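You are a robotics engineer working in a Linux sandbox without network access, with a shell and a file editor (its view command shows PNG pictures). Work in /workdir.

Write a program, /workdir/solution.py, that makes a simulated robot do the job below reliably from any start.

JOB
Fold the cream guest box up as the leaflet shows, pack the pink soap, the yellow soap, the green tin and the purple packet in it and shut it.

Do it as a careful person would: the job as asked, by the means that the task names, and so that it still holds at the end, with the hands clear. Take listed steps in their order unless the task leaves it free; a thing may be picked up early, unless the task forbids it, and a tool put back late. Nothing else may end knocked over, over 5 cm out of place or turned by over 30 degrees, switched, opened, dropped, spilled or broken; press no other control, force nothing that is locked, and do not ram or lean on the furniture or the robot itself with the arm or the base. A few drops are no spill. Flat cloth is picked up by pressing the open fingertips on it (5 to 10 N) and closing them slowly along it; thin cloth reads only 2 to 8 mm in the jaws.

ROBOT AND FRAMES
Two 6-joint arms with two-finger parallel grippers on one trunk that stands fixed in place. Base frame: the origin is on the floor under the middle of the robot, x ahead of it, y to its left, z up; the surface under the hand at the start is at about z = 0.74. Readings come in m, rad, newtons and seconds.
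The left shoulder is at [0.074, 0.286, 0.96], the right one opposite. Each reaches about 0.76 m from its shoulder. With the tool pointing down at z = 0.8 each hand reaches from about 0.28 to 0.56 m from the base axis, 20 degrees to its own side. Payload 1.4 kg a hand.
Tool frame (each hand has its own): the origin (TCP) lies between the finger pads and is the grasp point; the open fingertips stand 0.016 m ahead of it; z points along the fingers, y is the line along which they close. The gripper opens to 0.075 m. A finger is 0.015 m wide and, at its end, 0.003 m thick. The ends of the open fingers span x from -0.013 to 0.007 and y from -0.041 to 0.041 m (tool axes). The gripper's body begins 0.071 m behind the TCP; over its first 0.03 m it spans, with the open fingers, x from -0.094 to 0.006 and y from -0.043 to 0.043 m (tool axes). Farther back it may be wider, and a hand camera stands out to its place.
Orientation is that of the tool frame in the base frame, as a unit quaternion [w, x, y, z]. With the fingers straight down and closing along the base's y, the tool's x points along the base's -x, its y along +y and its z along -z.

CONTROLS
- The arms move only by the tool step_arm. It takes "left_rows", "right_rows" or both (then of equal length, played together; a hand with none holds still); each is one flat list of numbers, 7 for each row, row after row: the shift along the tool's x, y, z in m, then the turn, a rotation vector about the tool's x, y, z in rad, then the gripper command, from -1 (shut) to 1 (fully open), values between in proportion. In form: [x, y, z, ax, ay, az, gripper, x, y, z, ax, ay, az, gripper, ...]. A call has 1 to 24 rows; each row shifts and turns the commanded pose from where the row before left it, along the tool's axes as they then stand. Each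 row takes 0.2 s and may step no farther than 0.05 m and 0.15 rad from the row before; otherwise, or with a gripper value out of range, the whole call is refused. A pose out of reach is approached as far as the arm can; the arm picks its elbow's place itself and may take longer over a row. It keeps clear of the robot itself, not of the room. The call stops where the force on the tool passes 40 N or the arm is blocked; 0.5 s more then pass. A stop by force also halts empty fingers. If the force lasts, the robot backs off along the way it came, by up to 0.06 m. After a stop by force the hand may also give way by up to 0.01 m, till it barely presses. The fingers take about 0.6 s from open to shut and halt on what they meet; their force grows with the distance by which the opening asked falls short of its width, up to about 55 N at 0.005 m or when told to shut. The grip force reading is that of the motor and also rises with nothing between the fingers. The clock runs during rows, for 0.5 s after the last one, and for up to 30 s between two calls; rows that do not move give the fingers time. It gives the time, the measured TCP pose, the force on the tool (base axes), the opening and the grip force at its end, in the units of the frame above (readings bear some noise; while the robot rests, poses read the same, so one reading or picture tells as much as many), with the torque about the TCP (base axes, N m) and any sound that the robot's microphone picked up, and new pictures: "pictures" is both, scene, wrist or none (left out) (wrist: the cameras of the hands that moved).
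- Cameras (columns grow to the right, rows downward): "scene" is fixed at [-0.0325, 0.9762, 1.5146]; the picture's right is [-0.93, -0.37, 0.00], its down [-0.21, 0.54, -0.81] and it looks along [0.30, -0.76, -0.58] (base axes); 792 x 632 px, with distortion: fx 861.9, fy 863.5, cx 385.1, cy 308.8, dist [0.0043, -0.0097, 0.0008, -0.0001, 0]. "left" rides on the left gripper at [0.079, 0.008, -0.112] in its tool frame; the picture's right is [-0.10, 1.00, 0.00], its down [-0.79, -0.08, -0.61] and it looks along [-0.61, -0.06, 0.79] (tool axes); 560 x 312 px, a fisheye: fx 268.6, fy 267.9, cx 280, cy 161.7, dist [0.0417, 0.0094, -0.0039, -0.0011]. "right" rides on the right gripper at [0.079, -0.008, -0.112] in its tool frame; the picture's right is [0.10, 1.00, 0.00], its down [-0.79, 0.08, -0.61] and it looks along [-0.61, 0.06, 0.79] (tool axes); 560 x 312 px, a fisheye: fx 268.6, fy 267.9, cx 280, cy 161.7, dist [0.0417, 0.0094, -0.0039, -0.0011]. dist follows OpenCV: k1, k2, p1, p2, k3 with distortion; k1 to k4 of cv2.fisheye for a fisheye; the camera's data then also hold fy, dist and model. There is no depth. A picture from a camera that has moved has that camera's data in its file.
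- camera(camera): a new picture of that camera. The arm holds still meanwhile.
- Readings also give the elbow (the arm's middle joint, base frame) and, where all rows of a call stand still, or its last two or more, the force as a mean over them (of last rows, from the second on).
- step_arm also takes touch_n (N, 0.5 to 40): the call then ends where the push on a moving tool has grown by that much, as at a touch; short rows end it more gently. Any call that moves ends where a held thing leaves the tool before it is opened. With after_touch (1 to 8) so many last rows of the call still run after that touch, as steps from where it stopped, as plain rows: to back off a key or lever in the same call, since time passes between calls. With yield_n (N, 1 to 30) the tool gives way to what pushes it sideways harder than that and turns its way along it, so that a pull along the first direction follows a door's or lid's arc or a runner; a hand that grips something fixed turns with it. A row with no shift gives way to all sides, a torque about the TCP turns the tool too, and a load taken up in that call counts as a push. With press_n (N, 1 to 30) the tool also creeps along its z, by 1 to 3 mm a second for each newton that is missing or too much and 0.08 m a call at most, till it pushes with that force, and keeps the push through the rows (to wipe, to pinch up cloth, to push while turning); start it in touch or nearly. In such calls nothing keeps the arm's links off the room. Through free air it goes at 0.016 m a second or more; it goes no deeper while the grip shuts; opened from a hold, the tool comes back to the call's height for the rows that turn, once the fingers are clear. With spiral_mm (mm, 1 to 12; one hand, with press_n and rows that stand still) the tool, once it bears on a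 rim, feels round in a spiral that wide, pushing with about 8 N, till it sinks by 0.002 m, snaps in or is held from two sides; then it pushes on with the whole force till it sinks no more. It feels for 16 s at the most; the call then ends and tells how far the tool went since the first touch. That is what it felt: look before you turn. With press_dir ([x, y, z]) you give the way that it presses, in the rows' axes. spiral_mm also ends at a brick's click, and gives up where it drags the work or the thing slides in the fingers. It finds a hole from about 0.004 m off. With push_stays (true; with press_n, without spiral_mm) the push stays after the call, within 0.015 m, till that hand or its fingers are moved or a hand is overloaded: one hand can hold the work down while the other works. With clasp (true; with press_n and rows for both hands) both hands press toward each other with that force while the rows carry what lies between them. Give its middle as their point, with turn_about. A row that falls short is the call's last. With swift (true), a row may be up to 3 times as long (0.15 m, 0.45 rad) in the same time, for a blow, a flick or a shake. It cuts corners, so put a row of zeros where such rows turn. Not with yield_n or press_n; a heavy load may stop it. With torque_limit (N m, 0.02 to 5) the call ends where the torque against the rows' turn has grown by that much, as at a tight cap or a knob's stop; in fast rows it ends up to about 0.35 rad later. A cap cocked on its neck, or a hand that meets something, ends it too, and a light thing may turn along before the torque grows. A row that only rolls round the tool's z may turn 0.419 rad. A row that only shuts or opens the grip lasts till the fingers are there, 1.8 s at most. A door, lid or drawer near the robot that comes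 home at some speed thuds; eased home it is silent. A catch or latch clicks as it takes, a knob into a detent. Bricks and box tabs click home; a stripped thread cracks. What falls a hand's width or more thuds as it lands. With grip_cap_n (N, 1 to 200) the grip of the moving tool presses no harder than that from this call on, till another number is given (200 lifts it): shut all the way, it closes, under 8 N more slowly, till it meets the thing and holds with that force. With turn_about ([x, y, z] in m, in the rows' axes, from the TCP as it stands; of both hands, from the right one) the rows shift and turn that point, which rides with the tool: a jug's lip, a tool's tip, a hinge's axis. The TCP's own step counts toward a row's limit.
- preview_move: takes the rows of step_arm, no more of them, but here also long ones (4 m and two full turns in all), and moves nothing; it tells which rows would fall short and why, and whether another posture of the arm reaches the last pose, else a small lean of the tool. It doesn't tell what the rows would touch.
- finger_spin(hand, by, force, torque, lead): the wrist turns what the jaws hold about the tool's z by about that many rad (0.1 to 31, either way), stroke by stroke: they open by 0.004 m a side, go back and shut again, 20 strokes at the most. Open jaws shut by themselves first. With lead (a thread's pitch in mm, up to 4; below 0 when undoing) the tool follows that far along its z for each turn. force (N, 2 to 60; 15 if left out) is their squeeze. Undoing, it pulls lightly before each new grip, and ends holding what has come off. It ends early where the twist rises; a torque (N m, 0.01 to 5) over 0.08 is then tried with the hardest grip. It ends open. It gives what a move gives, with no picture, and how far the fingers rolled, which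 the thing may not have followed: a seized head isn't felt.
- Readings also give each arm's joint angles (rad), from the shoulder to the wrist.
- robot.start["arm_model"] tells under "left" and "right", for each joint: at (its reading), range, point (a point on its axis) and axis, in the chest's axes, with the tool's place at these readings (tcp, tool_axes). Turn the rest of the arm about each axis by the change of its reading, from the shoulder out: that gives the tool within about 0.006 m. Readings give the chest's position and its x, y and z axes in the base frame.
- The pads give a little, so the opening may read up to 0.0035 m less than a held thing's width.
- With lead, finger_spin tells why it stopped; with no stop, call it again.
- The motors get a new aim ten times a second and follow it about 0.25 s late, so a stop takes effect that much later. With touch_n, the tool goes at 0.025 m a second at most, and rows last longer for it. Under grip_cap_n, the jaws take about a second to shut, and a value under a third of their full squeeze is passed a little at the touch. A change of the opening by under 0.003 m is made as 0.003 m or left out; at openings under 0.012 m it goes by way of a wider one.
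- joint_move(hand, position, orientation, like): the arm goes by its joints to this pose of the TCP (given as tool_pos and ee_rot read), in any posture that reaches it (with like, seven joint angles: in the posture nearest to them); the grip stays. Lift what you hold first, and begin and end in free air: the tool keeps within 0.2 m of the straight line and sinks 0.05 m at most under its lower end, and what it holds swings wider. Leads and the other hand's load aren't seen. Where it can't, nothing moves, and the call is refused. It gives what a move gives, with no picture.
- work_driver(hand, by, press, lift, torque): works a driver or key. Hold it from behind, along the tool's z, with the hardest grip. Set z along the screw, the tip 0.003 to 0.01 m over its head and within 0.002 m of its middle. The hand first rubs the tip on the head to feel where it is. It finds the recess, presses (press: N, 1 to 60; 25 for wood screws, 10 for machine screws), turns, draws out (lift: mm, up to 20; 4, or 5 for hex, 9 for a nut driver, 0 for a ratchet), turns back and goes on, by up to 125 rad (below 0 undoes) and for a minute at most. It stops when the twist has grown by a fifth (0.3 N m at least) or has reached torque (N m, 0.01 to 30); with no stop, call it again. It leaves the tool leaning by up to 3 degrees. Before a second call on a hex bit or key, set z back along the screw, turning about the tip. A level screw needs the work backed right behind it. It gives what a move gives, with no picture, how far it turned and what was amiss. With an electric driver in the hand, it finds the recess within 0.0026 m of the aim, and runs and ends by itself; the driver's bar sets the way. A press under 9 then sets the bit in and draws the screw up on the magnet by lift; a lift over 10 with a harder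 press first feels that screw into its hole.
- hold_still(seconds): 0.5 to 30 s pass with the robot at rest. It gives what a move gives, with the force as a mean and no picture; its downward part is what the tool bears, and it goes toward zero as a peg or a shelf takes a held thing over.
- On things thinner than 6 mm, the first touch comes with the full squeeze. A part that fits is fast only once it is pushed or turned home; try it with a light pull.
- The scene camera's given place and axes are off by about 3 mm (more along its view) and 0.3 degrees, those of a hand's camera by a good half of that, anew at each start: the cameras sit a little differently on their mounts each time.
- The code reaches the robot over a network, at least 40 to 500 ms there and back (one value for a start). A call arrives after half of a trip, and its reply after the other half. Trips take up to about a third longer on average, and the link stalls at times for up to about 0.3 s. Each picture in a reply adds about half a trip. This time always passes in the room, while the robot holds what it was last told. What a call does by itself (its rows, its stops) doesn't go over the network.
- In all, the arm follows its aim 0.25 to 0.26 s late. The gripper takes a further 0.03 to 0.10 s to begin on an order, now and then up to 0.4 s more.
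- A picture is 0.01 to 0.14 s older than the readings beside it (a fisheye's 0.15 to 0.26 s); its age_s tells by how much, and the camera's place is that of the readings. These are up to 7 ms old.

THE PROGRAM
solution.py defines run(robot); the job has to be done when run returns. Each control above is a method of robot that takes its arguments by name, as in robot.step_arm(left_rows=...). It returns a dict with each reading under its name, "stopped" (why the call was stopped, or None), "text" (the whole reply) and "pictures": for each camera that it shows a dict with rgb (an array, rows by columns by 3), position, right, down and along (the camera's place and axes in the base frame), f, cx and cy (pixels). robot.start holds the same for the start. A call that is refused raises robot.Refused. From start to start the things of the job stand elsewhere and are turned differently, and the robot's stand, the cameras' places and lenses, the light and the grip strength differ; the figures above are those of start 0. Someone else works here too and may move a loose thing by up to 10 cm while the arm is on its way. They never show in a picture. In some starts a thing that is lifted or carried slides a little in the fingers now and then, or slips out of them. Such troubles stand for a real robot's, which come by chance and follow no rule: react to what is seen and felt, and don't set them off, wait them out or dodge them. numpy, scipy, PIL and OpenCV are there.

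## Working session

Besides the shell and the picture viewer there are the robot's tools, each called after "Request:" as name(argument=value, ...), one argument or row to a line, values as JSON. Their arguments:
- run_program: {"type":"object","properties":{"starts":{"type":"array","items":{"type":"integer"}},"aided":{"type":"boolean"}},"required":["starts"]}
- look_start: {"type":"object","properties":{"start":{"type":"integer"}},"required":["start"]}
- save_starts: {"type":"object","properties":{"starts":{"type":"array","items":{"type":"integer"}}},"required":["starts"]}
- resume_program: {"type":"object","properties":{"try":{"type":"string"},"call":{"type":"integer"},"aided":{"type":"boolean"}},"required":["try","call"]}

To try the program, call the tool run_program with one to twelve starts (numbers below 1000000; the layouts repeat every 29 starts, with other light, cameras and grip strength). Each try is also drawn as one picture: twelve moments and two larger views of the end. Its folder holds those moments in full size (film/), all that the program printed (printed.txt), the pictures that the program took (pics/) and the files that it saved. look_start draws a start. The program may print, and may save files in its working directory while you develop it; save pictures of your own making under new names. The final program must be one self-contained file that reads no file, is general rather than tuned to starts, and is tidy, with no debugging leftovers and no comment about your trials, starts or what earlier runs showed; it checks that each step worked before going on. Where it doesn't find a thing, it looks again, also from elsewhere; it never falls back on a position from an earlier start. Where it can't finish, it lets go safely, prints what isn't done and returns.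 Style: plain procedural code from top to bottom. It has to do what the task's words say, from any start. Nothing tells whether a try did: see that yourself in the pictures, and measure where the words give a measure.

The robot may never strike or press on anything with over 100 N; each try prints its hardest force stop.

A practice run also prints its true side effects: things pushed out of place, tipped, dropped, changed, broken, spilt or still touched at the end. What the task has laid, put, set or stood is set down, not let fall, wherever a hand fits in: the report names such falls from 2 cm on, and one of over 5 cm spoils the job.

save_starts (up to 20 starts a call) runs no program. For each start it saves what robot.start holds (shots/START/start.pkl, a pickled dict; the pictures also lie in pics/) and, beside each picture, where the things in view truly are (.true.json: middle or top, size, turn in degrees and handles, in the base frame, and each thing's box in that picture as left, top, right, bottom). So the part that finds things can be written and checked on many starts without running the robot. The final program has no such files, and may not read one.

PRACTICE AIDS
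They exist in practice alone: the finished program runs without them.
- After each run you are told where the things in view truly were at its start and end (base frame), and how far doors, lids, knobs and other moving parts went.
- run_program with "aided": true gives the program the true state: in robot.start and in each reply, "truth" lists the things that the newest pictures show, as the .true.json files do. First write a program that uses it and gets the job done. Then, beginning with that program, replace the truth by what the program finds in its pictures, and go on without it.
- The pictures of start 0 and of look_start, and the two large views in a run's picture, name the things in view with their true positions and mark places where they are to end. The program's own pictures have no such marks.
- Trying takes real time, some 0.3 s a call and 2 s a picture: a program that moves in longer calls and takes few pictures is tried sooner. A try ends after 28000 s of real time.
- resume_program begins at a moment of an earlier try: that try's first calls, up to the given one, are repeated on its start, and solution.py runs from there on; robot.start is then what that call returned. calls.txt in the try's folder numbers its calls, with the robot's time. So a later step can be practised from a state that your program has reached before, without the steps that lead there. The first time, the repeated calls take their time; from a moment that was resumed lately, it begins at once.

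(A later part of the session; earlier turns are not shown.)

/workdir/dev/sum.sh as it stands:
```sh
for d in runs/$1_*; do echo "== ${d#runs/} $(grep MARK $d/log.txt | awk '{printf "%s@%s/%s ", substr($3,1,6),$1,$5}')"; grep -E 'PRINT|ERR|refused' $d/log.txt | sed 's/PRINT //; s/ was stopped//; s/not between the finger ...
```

```bash
cd /workdir && for s in 94 96 97 98 100 104 109; do echo "=== $s"; grep CAL runs/067_start$s/log.txt | tail -1; awk '/MARK fold_front/{f=1} /MARK fold_lid/{f=0} f' runs/067_start$s/log.txt | awk '/ pin /{print} /press_inn/{g=1} g' | sed 's/the force on the tool passed its limit at/FORCE/; s/(the readings are from after the stop)//; s/the arm would meet the other arm/MEET/; s/lfe=[0-9]* //; s/rfe=[0-9]* //; s/[LR]S=[0-9]* //g; s/box[-0-9,]* //; s/ \. lock_fron r:/ L /' | cut -c1-120 | head -21; done
```

```text
=== 94
110 CAL l n7 res0.37 r n10 res0.46 -1.0,0.5,-2.5 1.3,0.5,-2.7
533 . pin l:-21.0,16.6,10.9 F0,0,1 g0.0/46  
535 . pin l:-20.5,17.1,1.6 F0,-0,24 g0.0/45  
574 . press_inn r:-9.8,-40.1,32.0 F-1,0,7 g42.7/2  WT=98 IW=16
576 . press_inn r:-9.0,-43.4,26.7 F0,2,7 g39.7/2  IW=30
577 . press_inn r:-9.1,-47.3,17.3 F-0,1,6 g37.0/1  IW=52
578 L -10.4,-53.6,16.1 F-2,-2,1 g30.5/2  WT=97 IW=43
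578    !! s ['stopped in row 3 (right hand): the held thing left the tool']
583 L -10.3,-58.5,16.2 F-0,-0,2 g20.3/4  FW=89 WT=93 IW=64
584 L -10.2,-58.9,16.0 F1,-0,3 g18.6/11  WT=87 IW=72
586 L -10.4,-59.7,16.5 F-0,-1,4 g15.9/23  WT=79 IW=84
586    !! s ['stopped in row 3 (right hand): the held thing left the tool']
587    !! j ['stopped (right hand): the held thing left the tool']
588    !! j ['stopped (right hand): the held thing left the tool']
589    !! j ['stopped (right hand): the held thing left the tool']
593    !! s ['stopped in row 1 (right hand): the held thing left the tool']
595 L -8.9,-63.4,16.5 F1,2,2 g9.7/3  WT=72 IW=107
597 L -8.9,-63.8,16.1 F-0,-1,1 g8.9/32  
598 L -8.9,-63.8,16.1 F0,-0,1 g8.9/32  
601 L -13.4,-63.3,3.9 F2,2,12 g9.7/0  WT=79 IW=102
602 L -13.4,-63.3,4.0 F1,1,10 g8.9/29  
605 L -12.9,-63.2,3.9 F-1,1,14 g9.5/0  
=== 96
142 CAL l n8 res0.33 r n10 res0.45 -1.2,0.9,-2.5 1.3,-0.1,0.0
547 . pin l:-21.2,16.2,11.2 F2,0,-1 g0.0/40 
549 . pin l:-20.9,17.3,1.9 F-2,0,23 g0.0/39 
591 . press_inn r:-8.9,-42.1,31.9 F2,2,6 g42.4/2  WT=98 IW=20
592 . press_inn r:-9.1,-46.6,25.8 F-1,-1,7 g39.7/1  IW=37
594 . press_inn r:-8.0,-50.6,16.2 F-0,1,4 g34.2/2  IW=56
595 L -10.6,-55.9,13.1 F-1,-2,3 g29.2/4  IW=49
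595    !! s ['stopped in row 3 (right hand): the held thing left the tool']
599 L -11.1,-59.7,13.3 F-1,-2,0 g22.4/2  WT=87 IW=71
599    !! s ['stopped in row 3 (right hand): the held thing left the tool']
604 L -11.3,-61.7,14.3 F-0,-0,0 g17.5/2  WT=78 IW=87
604    !! s ['stopped in row 3 (right hand): the held thing left the tool']
608 L -10.8,-63.3,14.7 F-1,-1,1 g12.7/5  WT=71 IW=102
608    !! s ['stopped in row 3 (right hand): the held thing left the tool']
612 L -10.1,-64.4,15.0 F-1,-1,-1 g9.4/4  IW=108
614 L -10.0,-64.6,15.1 F-1,-2,1 g8.6/31  
615 L -10.0,-64.6,15.1 F-1,-2,-0 g8.6/31  
618 L -12.6,-64.5,5.8 F1,-1,13 g10.6/6  
619 L -12.6,-64.9,5.8 F0,-2,16 g8.8/40  IW=110
621 L -12.3,-64.6,6.2 F-0,-1,16 g9.4/1  
624 L -12.1,-67.4,5.3 F-0,-1,1 g30.4/0  WT=74 IW=104
625 L -9.2,-64.2,83.5 F-1,-0,-1 g30.4/0  
=== 97
154 CAL l n7 res0.25 r n10 res0.29 -1.3,0.4,-0.6 3.3,-2.2,-2.7
669 . pin l:-20.6,18.7,14.1 F2,-0,0 g0.0/34  
672 . pin l:-20.7,19.2,3.2 F-0,0,22 g0.0/34  
717 . press_inn r:-8.5,-40.3,33.6 F-0,-2,8 g45.3/1  WT=98 IW=15
718 . press_inn r:-7.5,-43.7,28.7 F0,1,7 g40.0/1  IW=29
720 . press_inn r:-8.7,-47.1,14.8 F-0,2,4 g37.2/1  IW=55
720    !! s ['stopped in row 5 (right hand): the held thing left the tool']
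725 L -9.8,-55.4,13.7 F1,1,1 g28.8/3  FW=89 IW=50
725    !! s ['stopped in row 3 (right hand): the held thing left the tool']
730 L -10.2,-58.7,14.1 F-1,-2,0 g22.3/3  WT=83 IW=76
732 L -10.2,-61.2,15.0 F2,3,0 g16.4/5  WT=77 IW=91
732    !! s ['stopped in row 3 (right hand): the held thing left the tool']
737 L -9.8,-62.3,15.3 F1,0,1 g12.4/6  WT=71 IW=103
737    !! s ['stopped in row 3 (right hand): the held thing left the tool']
741 L -9.4,-64.1,15.3 F-1,-1,0 g9.3/4  IW=108
743 L -9.2,-64.3,15.3 F-1,-1,-1 g8.7/31  
744 L -9.2,-64.3,15.3 F-2,-0,-0 g8.7/31  
744    !! s ['stopped in row 7 (right hand): FORCE 40 N ']
749 PRINT lock_front was stopped: stopped in row 7 (right hand): FORCE 40 N 
751 . let_go r:-27.1,-63.7,53.3 F-0,-0,-1 g26.7/0  WT=78 IW=101
764 LOOK29 379,148,0 e0.3,-2.1,0.3 504/0.66/2 551/0.52/1 552/0.52/5  FW=32(89) WT=41(78) IW=51(101)
787 . push_fron r:-10.5,-70.7,26.1 F-1,-6,1 g71.9/2 
=== 98
135 CAL l n8 res0.45 r n9 res0.44 -1.4,1.1,-2.2 2.7,-0.2,-1.5
602 . pin l:-23.9,15.2,10.7 F-1,1,-0 g0.0/42  
604 . pin l:-23.0,16.4,2.6 F-1,-0,24 g0.0/42  
644 . press_inn r:-8.8,-41.6,34.2 F-1,-0,8 g42.1/1  WT=96 IW=19
646 . press_inn r:-9.0,-45.5,25.8 F-1,0,7 g42.1/1  WT=97 IW=40
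646 . press_inn r:-8.5,-50.3,18.9 F-1,1,5 g34.7/1  FW=88 IW=54
648 L -9.9,-54.5,19.2 F-3,-5,2 g29.3/2  FW=91 IW=43
648    !! s ['stopped in row 3 (right hand): the held thing left the tool']
652 L -9.1,-59.2,19.2 F1,0,2 g20.3/6  IW=58
653 L -8.9,-59.7,19.4 F0,-0,3 g19.1/21  WT=92 IW=64
654 L -9.9,-59.8,19.5 F-0,-2,3 g16.9/32  WT=84 IW=76
656 L -9.5,-61.0,19.9 F1,0,5 g15.1/58  WT=78 IW=85
657 L -9.3,-61.4,19.8 F1,1,2 g14.8/57  WT=77 IW=88
658 L -9.9,-61.5,19.5 F-1,-2,5 g13.1/54  WT=72 IW=96
658    !! s ['stopped in row 9 (right hand): FORCE 40 N ']
662 PRINT lock_front was stopped: stopped in row 9 (right hand): FORCE 40 N 
665 . let_go r:-28.3,-60.2,54.0 F1,2,0 g24.8/0 WT=70 IW=106
668 LOOK28 406,145,-1 e-1.6,2.0,1.1 376/0.67/25  FW=88(89) WT=87(70) IW=91(106)
675 . unpin l:-26.0,8.3,5.6 F1,0,5 g13.5/0  
678 . unpin l:-20.9,12.7,17.6 F0,1,-1 g16.0/0  FW=52 WT=55 IW=61
=== 100
132 CAL l n8 res0.28 r n9 res0.26 -1.1,0.4,-1.6 1.6,-1.0,-1.3
718 . pin l:-21.8,12.3,10.0 F1,-0,1 g0.0/45 
721 . pin l:-21.7,13.0,4.5 F0,-1,27 g0.0/45 
767 . press_inn r:-7.5,-42.8,32.1 F-2,-1,8 g42.7/1  WT=98 IW=17
769 . press_inn r:-7.9,-44.7,27.4 F-1,1,7 g39.7/2  FW=87 IW=30
771 . press_inn r:-8.6,-48.2,17.7 F0,1,4 g37.0/1  IW=51
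772 L -9.7,-54.5,18.8 F-1,-2,3 g30.5/1  IW=40
774 L -9.5,-58.2,18.8 F0,1,2 g21.3/5  FW=90 IW=52
776 L -9.5,-59.4,18.7 F-1,-0,2 g18.6/11  IW=58
777 L -9.4,-60.1,18.8 F-1,-1,4 g17.3/33  WT=92 IW=64
778 L -9.6,-60.9,19.0 F-1,-2,5 g15.4/59  WT=86 IW=75
780 L -9.6,-60.9,19.0 F-1,-2,5 g15.1/59  WT=84 IW=77
780 PRINT lock_front was stopped: the double wall did not close
783 . let_go r:-26.6,-67.0,56.9 F0,0,-1 g29.2/0  FW=52 WT=56 IW=40
786 LOOK30 363,145,3 e0.2,0.8,-0.2 440/0.62/13  FW=51(52) WT=38(56) IW=56(40)
797 . push_fron r:-10.4,-70.2,28.0 F-1,-3,-1 g72.1/1  FW=86
802 . push_fron r:-10.2,-66.8,15.7 F1,-0,5 g27.8/3  FW=90 WT=86 IW=59
804 L -9.1,-54.2,14.5 F-1,-0,2 g28.4/2  lfe=89
806 L -8.6,-58.0,14.3 F-0,0,1 g20.3/3  WT=91 IW=67
806    !! s ['stopped in row 3 (right hand): the held thing left the tool']
812 L -9.2,-60.3,15.8 F-1,-1,-0 g15.9/3  WT=78 IW=88
812    !! s ['stopped in row 3 (right hand): the held thing left the tool']
=== 104
134 CAL l n10 res0.29 r n10 res0.31 -0.8,0.2,-4.2 0.8,-0.8,-2.7
674 . pin l:-21.3,17.2,10.5 F-2,-0,1 g0.0/39  
676 . pin l:-21.7,18.1,0.2 F-1,1,24 g0.0/39  
720 . press_inn r:-10.5,-41.2,31.1 F-1,1,7 g42.6/2  WT=98 IW=15
721 . press_inn r:-9.6,-43.9,27.1 F-1,-0,7 g39.8/1  IW=27
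722 . press_inn r:-10.1,-46.4,18.2 F1,2,6 g36.1/0  IW=46
724 L -11.6,-55.0,20.4 F-2,-4,1 g28.3/3  WT=97 IW=39
724    !! s ['stopped in row 2 (right hand): the held thing left the tool']
728 L -10.1,-59.3,20.5 F0,-1,2 g21.0/5  IW=51
730 L -9.8,-60.5,20.4 F-0,-1,4 g18.5/5  IW=57
732 L -9.9,-60.5,20.4 F-0,-1,4 g17.6/27  
733 L -9.5,-61.4,20.5 F-2,-2,6 g16.2/51  WT=90 IW=66
734 L -9.5,-61.5,20.5 F-1,-2,6 g16.2/51  IW=68
734 PRINT lock_front was stopped: the double wall did not close
737 . let_go r:-26.3,-66.1,56.8 F3,4,-1 g30.2/0  FW=52 WT=56 IW=35
740 LOOK31 359,161,-0 e0.3,-0.0,0.5 585/0.65/28  FW=48(52) WT=45(56) IW=50(35)
751 . push_fron r:-10.4,-70.2,24.0 F-1,-3,2 g72.2/1  FW=88
751    !! s ['right hand OOR: row 14 (row 14: MEET; short by 0.003 m and 0.035 rad)']
754 . push_fron r:-11.1,-67.9,25.8 F-3,-4,2 g32.5/1  FW=91 WT=76 IW=48
755 L -10.0,-54.5,27.0 F-1,-1,1 g30.0/2  FW=89 WT=79 IW=50
757 L -9.5,-59.3,26.3 F1,1,0 g20.7/3  WT=87 IW=56
757    !! s ['stopped in row 3 (right hand): the held thing left the tool']
=== 109
164 CAL l n8 res0.24 r n10 res0.95 1.0,0.4,-2.7 3.0,-0.1,0.1
708 . pin l:-22.6,14.3,10.8 F-0,-0,1 g0.0/38  
711 . pin l:-22.4,14.5,2.1 F-1,1,26 g0.0/38  
758 . press_inn r:-11.3,-45.2,31.0 F-2,-1,9 g42.0/2  WT=99 IW=20
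760 . press_inn r:-12.3,-47.7,25.7 F-0,0,7 g39.0/1  IW=35
761 . press_inn r:-13.6,-50.2,11.6 F-1,0,4 g35.5/2  IW=55
763 L -13.1,-58.6,13.7 F-1,-3,2 g30.5/3  WT=96 IW=47
763    !! s ['stopped in row 3 (right hand): the held thing left the tool']
769 L -14.3,-63.1,14.2 F-0,0,2 g20.5/4  FW=88 WT=90 IW=70
770 L -13.3,-63.1,14.4 F0,-1,1 g19.0/13  FW=90 WT=84 IW=76
772 L -13.6,-63.9,14.5 F-1,-3,4 g16.3/16  WT=76 IW=89
772    !! s ['stopped in row 3 (right hand): the held thing left the tool']
777 L -13.8,-67.6,14.8 F-0,-0,0 g9.7/4  IW=104
779 L -13.5,-67.5,14.9 F-0,1,1 g9.0/28  
780 L -13.5,-67.5,14.9 F-0,1,1 g9.0/28  
780    !! s ['stopped in row 7 (right hand): FORCE 51 N ']
784 PRINT lock_front was stopped: stopped in row 7 (right hand): FORCE 51 N 
788 . let_go r:-29.3,-65.4,55.6 F3,5,-1 g27.0/0  WT=79 IW=100
791 LOOK29 367,137,1 e-0.3,1.5,0.1 390/0.46/3 365/0.43/3  lfe=84(90) rfe=83(90) FW=24(89) WT=41(79) IW=50(100)
811 . push_fron r:-10.6,-69.5,24.8 F-1,-6,-1 g72.2/2  
811    !! s ['heard: click, click']
815 . push_fron r:-12.6,-70.4,7.5 F0,-2,2 g30.5/1  
```

```bash
cd /workdir && cat src/60_flaps.py
```

```text
# ---------------------------------------------------------------------------------- creasing flaps

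# Folded card springs back by about two fifths, so a fold that has to stay upright is first bent far
# beyond. Each stage: fold, share of the free lean (inward below 0), opening, force, its dip.
SIDE_STAGES = [(136, -1, 10, 8.5, 50), (137, -0.4, 18, 8.5, 54), (138, 1, 24, 9, 60), (138, 1, 24, 9, 60),
               (141, 1, 24, 11, 68), (145, 1, 24, 14, 72)]
WING_STAGES = [(145, -1, 10, 9, 55), (154, -0.4, 18, 8, 66), (158, 0, 22, 7, 72), (158, 0, 22, 7, 72)]


def flap_of(name, hinge, outward, heading, length):
    """A panel whose hinge lies on the table, and the heading with which the left hand works on it."""
    direction = np.r_[cos_sin(outward), 0]
    return SimpleNamespace(name=name, hinge=np.r_[hinge, 0], outward=outward, direction=direction, heading=heading,
                           length=length, outer_finger=np.sign(attitude(heading)[:, 1] @ direction))


def side_flap(sign, heading=-90):
    return flap_of(SIDE[sign] + ' side', (86.5 * sign, 0), 90 - 90 * sign, heading, 39.3)


def wing_flap(sign):
    return flap_of(SIDE[sign] + ' lid wing', (82.1 * sign, 178), 90 - 90 * sign, 90, 31.2)


FRONT_FLAP = flap_of('wall top', (-15, -105.6), -90, 0, 45.4)
LID_FLAP = flap_of('lid flap', (0, 228.7), 90, 0, 30.3)


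def beside(flap, outward, height=CARD):
    return flap.hinge + outward * flap.direction + [0, 0, height]


def on_flap(flap, fold, radius, off=0):
    """A point of the folded flap, or off its outer face."""
    return beside(flap, *(radius * cos_sin(fold) + off * cos_sin(fold - 90) + [0, HALF]))


def leaning(flap, lean):
    return attitude(flap.heading, lean, flap.outward)


def free_lean(flap, p, wanted, pose):
    """As much of the wanted lean, outward or (below 0) inward, as the left arm can make at p."""
    if can_hold('left', p, leaning(flap, wanted), pose):
        return wanted
    lean = 0
    for share in (1 / 2, 1 / 4, 1 / 8, 1 / 16):
        if can_hold('left', p, leaning(flap, lean + share * wanted), pose):
            lean += share * wanted
    return lean


def look_at_flap(flap, low, high):
    look_from('left', beside(flap, 15, 95), leaning(flap, 0), any_fold(flap.name, low, high))


def pin(hand, p, R, force):
    """Hold the box down with the shut fingers."""
    arms[hand].finger = 0
    rise(hand, 70)
    travel(hand, np.add(p, [0, 0, 65]), R, 0)
    move(hand, to(np.add(p, [0, 0, 10])), speed=25)
    move(hand, to(p), to(push=(0, 0, -3)), to(push=(0, 0, -force)), speed=5)
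    arms[hand].pinning = p, R, force


def unpin(hand):
    """Fingertips that have dug into the card may cling to it: work them free, and see that the box stays."""
    def edges_in_place():
        in_sight, found = refine_box([take_view(hand)], box.pose, box.folds, {}, (5, 3, 2))[2:]
        return found / (in_sight + 1)

    arms[hand].pinning = None
    before, height = edges_in_place(), aimed_tip(hand)[0][2]
    move(hand, to(gap=14, push=(0, 0, -3)), WAIT, WAIT, WAIT)
    rise(hand, height + 14)
    for _ in range(3):
        move(hand, to(gap=0), WAIT, WAIT, to(gap=16), WAIT, WAIT)
        rise(hand, height + 34)
        if edges_in_place() > 0.6 * before:
            break
    rise(hand, height + 67)


def pinch_up(flap):
    """Lift a flat flap a little: press one fingertip behind its hinge, squeeze its edge with the other, roll."""
    def level(gap, roll=0):
        return leaning(flap, np.degrees(2.3 / gap) + roll)

    def pressing(force):
        return -1.2 * flap.direction - [0, 0, force]

    arms['left'].finger = -flap.outer_finger
    gap, spot = flap.length + 4.5, beside(flap, -4.5)
    roll = free_lean(flap, spot, -34, box.pose)
    travel('left', beside(flap, -9.5, 62), level(gap + 10), gap + 10)
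    move('left', to(beside(flap, -9.5, 11)), speed=25)
    move('left', to(beside(flap, -9.5)), to(push=(0, 0, -4)), WAIT, to(beside(flap, -6.5), level(gap + 4), gap + 4),
         to(spot, level(gap), gap, pressing(4)), WAIT, WAIT, to(push=pressing(26)), WAIT, speed=4)
    move('left', to(gap=gap - 4), WAIT, WAIT)
    move('left', to(R=level(gap, roll - 3), push=pressing(24)), turn=4)
    move('left', to(R=level(gap, roll + 17)))
    move('left', to(gap=gap + 8), WAIT, to(push=NO_PUSH), to(beside(flap, -4.5, 30)))


def felt_weight(hand):
    """The upward force on a hand."""
    return job.reading[hand + '_wrist_force'][2]


def scoop(hand, flap, fold, lean, R):
    """Slip the outer finger under a flap's raised edge and grip its faces; tell how far from the hinge."""
    def under(clear, height):
        return beside(flap, edge[0] + (height - edge[1]) * np.tan(np.radians(lean)) + clear, height)

    def shut(lifted):
        return to(beside(flap, *(flap.length * cos_sin(lifted) - bite * cos_sin(90 - lean) + [0, HALF])), gap=0)

    arms[hand].finger = flap.outer_finger
    edge = flap.length * cos_sin(fold) + HALF * cos_sin(fold - 90) + [0, HALF]
    bite = np.clip((edge[1] - 2) / cos_sin(lean)[0], 4, 13)
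    low = max(2, edge[1] - bite * cos_sin(lean)[0])
    touching = max(9, bite / np.tan(np.radians(max(30, fold + lean))))
    travel(hand, under(8, edge[1] + 30), R, max(26, touching + 18))
    move(hand, to(under(8, low + 7)), speed=20)
    if low < 6:     # feel for the table: the fingertip has to pass just above it
        for height in (1.5, -0.5, -2.5):
            move(hand, to(under(10, height)), WAIT, speed=4)
            if felt_weight(hand) > 4:
                break
        low = max(low - 2, measured_tip(hand)[2] + 0.1 * max(0, felt_weight(hand))) + 2
    for extra in (0, 1.5, 3):
        move(hand, to(under(8, low + extra + 0.5)), WAIT, to(under(-4, low + extra)), WAIT, speed=5)
        if felt_weight(hand) < 6:
            break
    move(hand, to(gap=touching), WAIT, shut((2 * fold + 90 - lean) / 3), WAIT, shut(90 - lean), WAIT, WAIT)
    check_grip(hand, flap.name)
    return flap.length - bite


def check_grip(hand, name):
    if not 0.6 < read_gap(hand) < 9:
        raise InterruptedError(f'the {name} is not between the fingers')


def turn_up(flap):
    """Take a slightly raised flap by its faces and turn it past upright."""
    def held(fold, force=0):
        return to(on_flap(flap, fold, radius), leaning(flap, 90 - fold), 0, (0, 0, -force))

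    arms['left'].finger = flap.outer_finger
    lean = free_lean(flap, beside(flap, flap.length + 14, 25), 36, box.pose)
    beyond = -free_lean(flap, beside(flap, -15, 25), -20, box.pose)
    radius = scoop('left', flap, box.folds[flap.name], lean, leaning(flap, lean))
    move('left', *[held(fold, fold / 150) for fold in np.linspace(90 - lean, 90 + beyond, 9)[1:]], WAIT)
    move('left', held(90 + 0.6 * beyond), held(90 + 0.3 * beyond), held(90), to(beside(flap, 27, radius), gap=36),
         WAIT, to(beside(flap, 27, 58)))


def stand_up(flap):
    least = 12      # from this fold on, a finger gets under the edge
    for tries in range(14):
        look_at_flap(flap, 0, 80 if tries else 0)
        fold = box.folds[flap.name]
        if fold > 38:
            return
        check_pin()
        if fold < least:
            carefully('left', pinch_up, flap)
            least = 12
        elif not carefully('left', turn_up, flap):
            least += 7
    raise RuntimeError(f'the {flap.name} did not come up')


def grip_upright(flap):
    """Grip a standing flap from above, so that it ends upright."""
    fold, radius = box.folds[flap.name], flap.length - 13
    arms['left'].finger = 0
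    if fold < 65:
        lean = free_lean(flap, beside(flap, flap.length + 5, 45), 65 - fold, box.pose)
        radius = scoop('left', flap, fold, lean, leaning(flap, lean))
        move('left', to(on_flap(flap, 90, radius), leaning(flap, 0)))
        arms['left'].finger = 0
    else:
        overhang = flap.length * cos_sin(fold)[0]
        travel('left', beside(flap, overhang / 2, 62), leaning(flap, 0), abs(overhang) + 26)
        move('left', WAIT, to(beside(flap, overhang / 2, radius)), to(on_flap(flap, 90, radius), gap=8), WAIT,
             to(gap=0), WAIT, WAIT, WAIT, speed=12)
    check_grip('left', flap.name)


def overbend(flap, stages, seconds):
    """Roll a standing flap inward in the grip, press it on down with the outer finger and let the crease set."""
    def stage(fold, share, gap, force, dip):
        along, down = force * cos_sin(dip)
        return to(on_flap(flap, fold, radius, HALF), leaning(flap, share * (inward if share < 0 else outward)), gap,
                  -along * flap.direction - [0, 0, down])

    grip_upright(flap)
    radius = min(flap.length - 7.5, measured_tip('left')[2] - HALF)
    arms['left'].finger = flap.outer_finger
    inward = -free_lean(flap, beside(flap, -15, 22), -35, box.pose)
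    outward = free_lean(flap, beside(flap, -25, 15), 16, box.pose)
    move('left', *[stage(90 + s * inward, -s, 0, 3, 35 + s * inward) for s in np.linspace(0, 1, 4)], WAIT)
    move('left', stage(90 + inward, -1, 0, 6.5, inward + 4), *[stage(*row) for row in stages[:-2]])
    if np.linalg.norm(measured_tip('left') - flap.hinge) < 0.45 * radius:
        raise InterruptedError(f'the finger slipped down the {flap.name}')
    move('left', *[stage(*row) for row in stages[-2:]], WAIT)
    job.reading = job.robot.hold_still(seconds=seconds)
    move('left', stage(135, stages[-1][1], 24, 4, 58), stage(115, 0, 24, 1.5, 40), stage(93, 0, 24, 0, 0),
         to(beside(flap, 11, radius)), to(beside(flap, 11, 60)))


def ease_back(flap):
    """Bend a flap that stays too far in a little outward again."""
    radius = flap.length - 14
    grip_upright(flap)
    move('left', to(on_flap(flap, 76, radius), leaning(flap, free_lean(flap, beside(flap, 6, radius), 14, box.pose))),
         WAIT, WAIT, to(on_flap(flap, 88, radius), leaning(flap, 0)), to(gap=24), WAIT, to(beside(flap, 0, 60)))


def set_upright(flap, span, stages, seconds):
    """Crease a standing flap till it stays upright by itself."""
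    creased = 0
    for tries in range(7):
        look_at_flap(flap, 30, 120)
        fold = box.folds[flap.name]
        if span[0] - tries / 2 <= fold <= span[1] + tries:
            return
        check_pin()
        if fold > span[1]:
            carefully('left', ease_back, flap)
        else:
            top, share, gap, force, dip = stages[-1]
            harder = (top + 3 * creased, share, gap, force * (1 + 0.12 * creased), dip)
            creased += carefully('left', overbend, flap, stages[:-1] + [harder], seconds)
    raise RuntimeError(f'the {flap.name} does not stay upright')
```

```bash
cd /workdir && sed -n '/^def look(/,$p' src/40_box.py; cat dev/x3.py; ls runs/067_start90 | grep -v pkl
```

```text
def look(hand, *choices):
    """Update the box's pose and folds from all cameras, led by that of this hand; in doubt look from higher up."""
    earlier = []
    for height, heading in ((150, -25), (200, 20), (None, None)):
        views = [take_view(camera) for camera in (hand, 'scene', OTHER[hand])] + earlier
        fit = fit_box(views, choices, 24, 3, 12)
        if fit.share < 0.55:
            fit = max(fit, fit_box(views, choices, 160, 8, 90), key=lambda fit: fit.found)
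        if fit.found > 60 and fit.share > 0.45 and (fit.lead > 2.5 or not height):
            box.pose, box.folds = fit.pose, fit.folds
            return
        if height:
            earlier.append(views[0])
            height = max(height, aimed_tip(hand)[0][2])
            rise(hand, height)
            y = box.pose[1] + (60 if hand == 'left' else -170)
            travel_over(hand, (min(box.pose[0] - 20, 380), y, height), attitude(heading, 12, 180))
    raise RuntimeError('the box cannot be made out')


def look_from(hand, p, R, *choices):
    arms[hand].finger = 0
    rise(hand, min(p[2], 75))
    travel(hand, p, R, 75)
    look(hand, *choices)


def main():
    restore('062_start29', 'pack_things')
    room.far_side = np.full(len(CELL_Y), 700); box.folds.update(LOCKED_FRONT)
    box.folds.update({f'{side} {part}': 89.0 for side in SIDE.values() for part in ('side', 'front ear', 'back ear')})
    box.folds['left lid wing'] = 79
    pack_things(); shut_lid(); print('done'); clear_hands()
calls.txt
film.png
log.txt
printed.txt
solution.py
track.txt
```

```bash
cd /workdir && sed -n '1,/^def look(/p' src/40_box.py; sed -n '/^def check_pin/,$p' src/65_place.py
```

```text
# ---------------------------------------------------------------------------------- the blank

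CARD = 2.7
HALF = CARD / 2
SIDE = {-1: 'left', 1: 'right'}


def panel_table():
    """Each panel's parent and its outline on the flat blank, which begins and ends on its hinge."""
    def both_halves(corners):
        return corners + [(-x, y) for x, y in corners[::-1]]

    panels = {'front wall': ('base', both_halves([(88, -66.5), (88, -105.6)])),
              'wall top': ('front wall', both_halves([(84.5, -105.6), (84.5, -112.4)])),
              'inner wall': ('wall top', both_halves([(84.5, -112.4), (81, -151), (65.5, -151), (64, -154),
                                                      (32, -154), (30.5, -151)])),
              'back wall': ('base', both_halves([(88, 66.5), (88, 105.6)])),
              'lid': ('back wall', both_halves([(82.1, 105.6), (82.1, 228.7)])),
              'lid flap': ('lid', both_halves([(76.8, 228.7), (66.5, 259)]))}
    for sign, side in SIDE.items():
        for name, parent, corners in (
                ('side', 'base', [(86.5, -64.5), (126, -64.5), (126, 64.5), (86.5, 64.5)]),
                ('front ear', side + ' side', [(89.5, -63), (89.5, -115), (114, -115), (124, -96), (124, -63)]),
                ('back ear', side + ' side', [(89.5, 63), (89.5, 109), (114.5, 109), (124, 90), (124, 63)]),
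                ('lid wing', 'lid', [(82.1, 111.6), (94, 116), (102, 124), (113.3, 144), (113.3, 210.5),
                                     (82.1, 222.5)])):
            panels[f'{side} {name}'] = parent, [(sign * x, y) for x, y in corners]
    table = {}
    for name, (parent, corners) in panels.items():
        outline = np.array([(x, y, HALF) for x, y in corners])
        if np.cross(outline[-1] - outline[0], outline.mean(0) - outline[0])[2] > 0:
            outline = outline[::-1]
        axis = unit(outline[0] - outline[-1])
        table[name] = dict(parent=parent, outline=outline, axis=axis, outward=np.cross([0, 0, 1], axis))
    return table


PANELS = panel_table()
NUMBER = {name: number for number, name in enumerate(['base', *PANELS])}
BASE = np.array([(-86.5, -66.5, HALF), (86.5, -66.5, HALF), (86.5, 66.5, HALF), (-86.5, 66.5, HALF)])
OUTLINES = [BASE] + [panel['outline'] for panel in PANELS.values()]
CHART_ORIGIN = np.array([140, 170])


def chart_of_panels():
    """Which panel (-1: none) lies at each mm of the flat blank."""
    chart = np.full((440, 280), -1, np.int32)
    for number, outline in enumerate(OUTLINES):
        cv2.fillPoly(chart, [(outline[:, :2] + CHART_ORIGIN).round().astype(np.int32)], number)
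    return chart


CHART = chart_of_panels()


def panel_at(points):
    x, y = np.moveaxis(np.clip(points[..., :2] + CHART_ORIGIN + 0.5, 0, [279, 439]).astype(int), -1, 0)
    return CHART[y, x]


def edge_samples():
    """Points along all cut edges and hinges of the flat blank."""
    rows = []
    for name, panel in PANELS.items():
        outline = panel['outline']
        children = [NUMBER[child] for child in PANELS if PANELS[child]['parent'] == name]
        for i, end in enumerate(outline):
            length, tangent = np.linalg.norm(end - outline[i - 1]), unit(end - outline[i - 1])
            outward = np.cross(tangent, [0, 0, 1])
            for s in np.linspace(4, length - 4, int(length / 4 - 0.5) * (length > 9)):
                point = end - s * tangent
                neighbour = panel_at(point + 3.5 * outward)
                if neighbour not in children:
                    rows.append((point, tangent, outward, NUMBER[name], NUMBER[panel['parent']], i == 0, neighbour))
    names = 'point', 'tangent', 'outward', 'panel', 'parent', 'hinge', 'neighbour'
    return SimpleNamespace(**{name: np.array(column) for name, column in zip(names, zip(*rows))})


SAMPLES = edge_samples()
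RIM = SAMPLES.neighbour < 0


def panel_frames(pose, folds):
    """The rotation and shift that take each panel from the flat blank to its place on the table."""
    turns, shifts = [rot_z(pose[2])], [np.array([pose[0], pose[1], 0])]
    for name, panel in PANELS.items():
        parent, pivot = NUMBER[panel['parent']], panel['outline'][0]
        turns.append(turns[parent] @ rotation(panel['axis'] * np.radians(folds[name])))
        shifts.append(shifts[parent] + (turns[parent] - turns[-1]) @ pivot)
    return np.array(turns), np.array(shifts)


def box_edges(view, pose, folds):
    """Points on the lines that the box shows from a camera, their tangents, and which of them face it.

    A cut edge shows the line of its nearer face and, where the cut is in sight, that of the farther
    one as well. A hinge shows as a line where it forms the outline.
    """
    turns, shifts = panel_frames(pose, folds)
    own = turns[SAMPLES.panel]
    points, tangents, outward = (np.einsum('nij,nj->ni', own, v)
                                 for v in (SAMPLES.point, SAMPLES.tangent, SAMPLES.outward))
    points += shifts[SAMPLES.panel]
    sight = unit(view['p'] - points)
    nearer = own[:, :, 2] * np.sign((own[:, :, 2] * sight).sum(1, keepdims=True))
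    sideways = unit(np.cross(tangents, sight))
    sideways *= np.sign((sideways * outward).sum(1, keepdims=True))
    in_outline = (np.einsum('nij,nj->ni', turns[SAMPLES.parent], SAMPLES.outward) * sideways).sum(1) < 0
    in_slit = ~RIM & ((turns[SAMPLES.neighbour][:, :, 2] * own[:, :, 2]).sum(1) > 0.997)
    first = points + HALF * np.where(SAMPLES.hinge[:, None], sideways, nearer)
    facing = np.r_[np.where(SAMPLES.hinge, in_outline, ~in_slit),
                   ~SAMPLES.hinge & ~in_slit & ((outward * sight).sum(1) > 0.1)]
    return np.vstack([first, points - HALF * nearer]), np.vstack([tangents, tangents]), facing


def behind_card(view, pose, folds, points, wanted):
    """Which of the points of box_edges other wanted panels hide."""
    turns, shifts = panel_frames(pose, folds)
    local = (points - shifts[:, None]) @ turns
    sight = unit(view['p'] - points) @ turns
    distance = (HALF - local[..., 2]) / (sight[..., 2] + 1e-9)
    numbers = np.arange(len(turns))[:, None]
    hit = (panel_at(local + distance[..., None] * sight) == numbers) & (distance > 0)
    return (hit & (numbers != np.tile(SAMPLES.panel, 2)))[wanted].any(0)


def hangs_on(name, others):
    return name in others or name in PANELS and hangs_on(PANELS[name]['parent'], others)


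def edges_in_sight(view, pose, folds, without=()):
    points, tangents, facing = box_edges(view, pose, folds)
    wanted = np.array([not hangs_on(name, without) for name in NUMBER])
    hidden = behind_card(view, pose, folds, points, wanted)
    chosen = np.flatnonzero(wanted[np.tile(SAMPLES.panel, 2)] & facing & ~hidden)
    return points[chosen], tangents[chosen], chosen


# ---------------------------------------------------------------------------------- seeing the box

def search_pose(views, pose, folds, without, reach, step, yaw_reach):
    """The pose on a grid round pose at which the box's edges meet those of the pictures best."""
    views = [widened(view, max(2, round(step * (1.5 if view['fisheye'] else 1)))) for view in views]
    offsets = np.arange(-reach, reach + 0.1, step)
    shifts = np.array([(x, y, 0) for x in offsets for y in offsets])
    stride = 2 + step // 3
    best, best_reward = pose, -np.inf
    for yaw in np.arange(-yaw_reach, yaw_reach + 0.1, step / 2):
        reward = -(np.linalg.norm(shifts, axis=1) / reach + abs(yaw) / yaw_reach)
        for view in views:
            points, tangents, _ = edges_in_sight(view, pose + [0, 0, yaw], folds, without)
            reward += stride * edge_reward(view, points[::stride] + shifts[:, None], tangents[::stride])
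        if reward.max() > best_reward:
            best, best_reward = pose + shifts[reward.argmax()] + [0, 0, yaw], reward.max()
    return best


def aligned(view, pose, folds, without):
    """The view shifted by a few pixels, so that it agrees with the leading camera about the box."""
    pixels, _, layer, share = edge_pixels(view, *edges_in_sight(view, pose, folds, without)[:2])
    shifts = np.array(list(np.ndindex(17, 17))) - 8
    reward = view['reward'][(layer, *pixel_index(view, pixels + shifts[:, None]))] @ share
    return dict(view, centre=view['centre'] + shifts[np.argmax(reward - 0.5 * np.linalg.norm(shifts, axis=1))])


def any_fold(name, low, high):
    """The states to choose from for one fold."""
    return [{name: float(angle)} for angle in range(low, high + 1, 2)]


def search_states(views, pose, folds, states, without):
    """The state that explains most edges which no other panel explains, and its lead over all unlike it."""
    moving = np.array([hangs_on(name, states[0]) for name in NUMBER])[np.tile(SAMPLES.panel, 2)]
    rewards = np.zeros(len(states))
    for view in views:
        points, tangents, _ = edges_in_sight(view, pose, folds, [*without, *states[0]])
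        strokes = project(view, points[:, None] + tangents[:, None] * [[-2], [2]]).round().astype(np.int32)
        taken = cv2.polylines(np.zeros(view['hidden'].shape, np.uint8), list(strokes), False, 1, 5) > 0
        for number, state in enumerate(states):
            points, tangents, chosen = edges_in_sight(view, pose, {**folds, **state}, without)
            pixels, _, layer, share = edge_pixels(view, points, tangents)
            index = pixel_index(view, pixels)
            reward = view['reward'][(layer, *index)]
            rewards[number] += np.where(moving[chosen] & taken[index], np.minimum(reward, 0), reward) @ share
    angles = np.cumsum([list(state.values()) for state in states], 1)
    unlike = abs(angles - angles[rewards.argmax()]).max(1) > 14
    return states[rewards.argmax()], rewards.max() - rewards[unlike].max(initial=-np.inf)


def refine_box(views, pose, folds, spreads, reaches, without=()):
    """Fit the pose and the folds named in spreads; also tell how many edge points are in sight and found."""
    def unpack(x):
        slips = x[3 + len(spreads):].reshape(-1, 2)
        return (x[:3], {**folds, **dict(zip(spreads, x[3:]))},
                [dict(view, centre=view['centre'] + slip) for view, slip in zip(views, slips)])

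    def misfit(x):
        x_pose, x_folds, x_views = unpack(x)
        return np.concatenate([((project(view, box_edges(view, x_pose, x_folds)[0][chosen]) - pixels) * normals).sum(1)
                               for view, (chosen, pixels, normals) in zip(x_views, matches)])

    x = expected = np.r_[pose, [folds[name] for name in spreads], np.zeros(2 * len(views))]
    spread = np.r_[10, 10, 5, list(spreads.values()), 0.15, 0.15, np.ones(2 * len(views) - 2)]
    for reach in reaches:
        now_pose, now_folds, now_views = unpack(x)
        matches, clear, share = [], [], []
        for view in now_views:
            points, tangents, chosen = edges_in_sight(view, now_pose, now_folds, without)
            pixels, normals, clearness = nearest_edges(view, points, tangents, reach)
            matches.append((chosen, pixels, normals))
            clear = np.r_[clear, clearness]
            share = np.r_[share, edge_pixels(view, points, tangents)[3]]
        x = robust_fit(misfit, 2 * clear, x, expected, spread, 0.4 * reach)
    found = share @ ((abs(misfit(x)) < 1.3) & (clear > 0.12 * share))
    return (*unpack(x)[:2], share.sum(), found)


def fit_box(views, choices, reach, step, yaw_reach):
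    """Find the box near where it was; choices holds a list of states for each part that may have moved."""
    folds, lead = dict(box.folds), np.inf
    loose = waiting = [name for states in choices for name in states[0]]
    pose = search_pose(views, box.pose, folds, loose, reach, step, yaw_reach)
    if step > 3:
        pose = search_pose(views, pose, folds, loose, 12, 2, 5)
    pose = refine_box(views, pose, folds, {}, (4, 2.5), loose)[0]
    views = [widened(views[0], 2)] + [aligned(widened(view, 2), pose, folds, loose) for view in views[1:]]
    for states in choices:
        waiting = waiting[len(states[0]):]
        state, margin = search_states(views, pose, folds, states, waiting)
        folds, lead = {**folds, **state}, min(lead, margin)
    spreads = {name: 6 if name in loose else 2 for name in PANELS if name in loose or folds[name] != 0}
    pose, fitted, in_sight, found = refine_box(views, pose, folds, spreads, (3, 2, 2))
    folds.update({name: fitted[name] for name in loose})
    return SimpleNamespace(pose=pose, folds=folds, found=found, share=found / (in_sight + 1), lead=lead)


def look(hand, *choices):
def check_pin():
    """If the box has slid while a hand held it down, put it back and pin it anew."""
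    for hand in HANDS:
        details = arms[hand].pinning
        if details and (off_place() > 50 or np.linalg.norm((measured_tip(hand) - details[0])[:2]) > 18):
            unpin(hand)
            bring_to_work_place(25)
            pin(hand, *details)


def watch_box():
    """Put the right hand where it is out of the left one's way and its camera looks along the sides."""
    travel_over('right', room.work_place + [-20, -240, 110], attitude(85, 45, -95), 0)


def place_blank():
    """Find the blank, calibrate on it and shift it to where a side can be raised; return that side."""
    find_blank()
    calibrate(4)
    survey_table()
    choose_work_place()
    goal, flap = choose_first_side()
    for _ in range(3):
        if np.linalg.norm((goal - box.pose)[:2]) < 16:
            break
        carefully('left', drag_blank, goal)
        rise('left', 130)
        look('left')
        goal, flap = choose_first_side()
    calibrate(10)
    return flap
```

```bash
cd /workdir && grep -H "heard" runs/067_start*/log.txt | cut -c1-150; for s in 90 94 96 97; do echo == $s; awk '/MARK fold_lid/{f=1} f' runs/067_start$s/log.txt | grep -E "WT=|IW=" | cut -c1-150 | head -5; done; grep -H -c "left the tool" runs/067_start*/log.txt
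```

```text
runs/067_start100/log.txt:903    !! s ['heard: click, click']
runs/067_start109/log.txt:811    !! s ['heard: click, click']
runs/067_start115/log.txt:662    !! s ['heard: click, click']
runs/067_start90/log.txt:637    !! s ['heard: click, click']
runs/067_start94/log.txt:632    !! s ['heard: click, click']
runs/067_start96/log.txt:649    !! s ['heard: click, click']
runs/067_start97/log.txt:798    !! s ['heard: click, click']
== 90
631 LOOK25 377,150,0 e0.1,-1.2,0.4 564/0.78/99  WT=88(76) IW=91(103)
637 . pin r:9.5,20.9,11.5 F-1,-1,0 g0.0/41  WT=76
640 . pin r:12.8,20.2,3.4 F-2,0,20 g0.0/41  WT=81 IW=98
643 LOOK26 377,151,0 e1.0,-2.2,0.6 330/0.76/99  WT=88(81) IW=91(98) lw=1(0)
662 LOOK27 377,150,0 e1.0,-1.9,0.7 336/0.75/35  WT=88(81) IW=91(98) lw=22(19)
== 94
626 LOOK27 369,138,1 e0.0,0.4,-0.4 485/0.75/99  WT=88(79) IW=91(100)
634 . pin r:12.0,19.8,2.1 F-2,0,22 g0.0/42  WT=81 IW=98
636 LOOK28 370,138,1 e0.2,0.2,0.3 271/0.67/99  WT=88(81) IW=91(98) lw=-3(0)
654 LOOK29 370,139,2 e0.2,0.0,0.2 296/0.70/26  WT=88(81) IW=91(98) lw=24(18)
671 LOOK30 370,139,1 e1.1,-0.2,-0.6 272/0.66/21  WT=88(81) IW=91(98) lw=62(54)
== 96
644 LOOK26 387,151,-2 e-1.2,-0.8,0.2 526/0.77/99  WT=88(76) IW=91(103)
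652 . pin r:13.6,19.5,3.3 F-2,-0,22 g0.0/34  WT=81 IW=98
654 LOOK27 389,154,-1 e-3.1,-3.1,0.9 349/0.78/99  WT=88(81) IW=91(98) lw=-4(0)
673 LOOK28 390,153,-1 e-3.4,-2.3,1.0 383/0.80/23  WT=88(81) IW=91(98) lw=19(19)
691 LOOK29 388,152,-1 e-0.9,-1.8,0.8 364/0.79/23  WT=88(81) IW=91(98) lw=20(19)
== 97
833 LOOK31 380,149,1 e0.3,-2.6,0.1 550/0.75/99  WT=88(81) IW=91(98)
845 LOOK32 380,149,1 e0.8,-2.7,-0.0 363/0.73/99  WT=88(81) IW=91(97) lw=7(0)
865 LOOK33 380,148,1 e0.7,-2.3,0.0 390/0.74/36  WT=88(82) IW=91(97) lw=21(19)
885 LOOK34 380,149,-0 e1.9,-2.9,0.9 330/0.65/33  WT=88(82) IW=91(97) lw=56(55)
889 LOOK35 381,149,0 e1.1,-2.4,0.6 345/0.67/23  WT=88(82) IW=91(97) lw=56(55)
runs/067_start100/log.txt:3
runs/067_start104/log.txt:4
runs/067_start109/log.txt:2
runs/067_start112/log.txt:1
runs/067_start115/log.txt:2
runs/067_start88/log.txt:0
runs/067_start90/log.txt:1
runs/067_start91/log.txt:2
runs/067_start94/log.txt:6
runs/067_start96/log.txt:4
runs/067_start97/log.txt:4
runs/067_start98/log.txt:1
```

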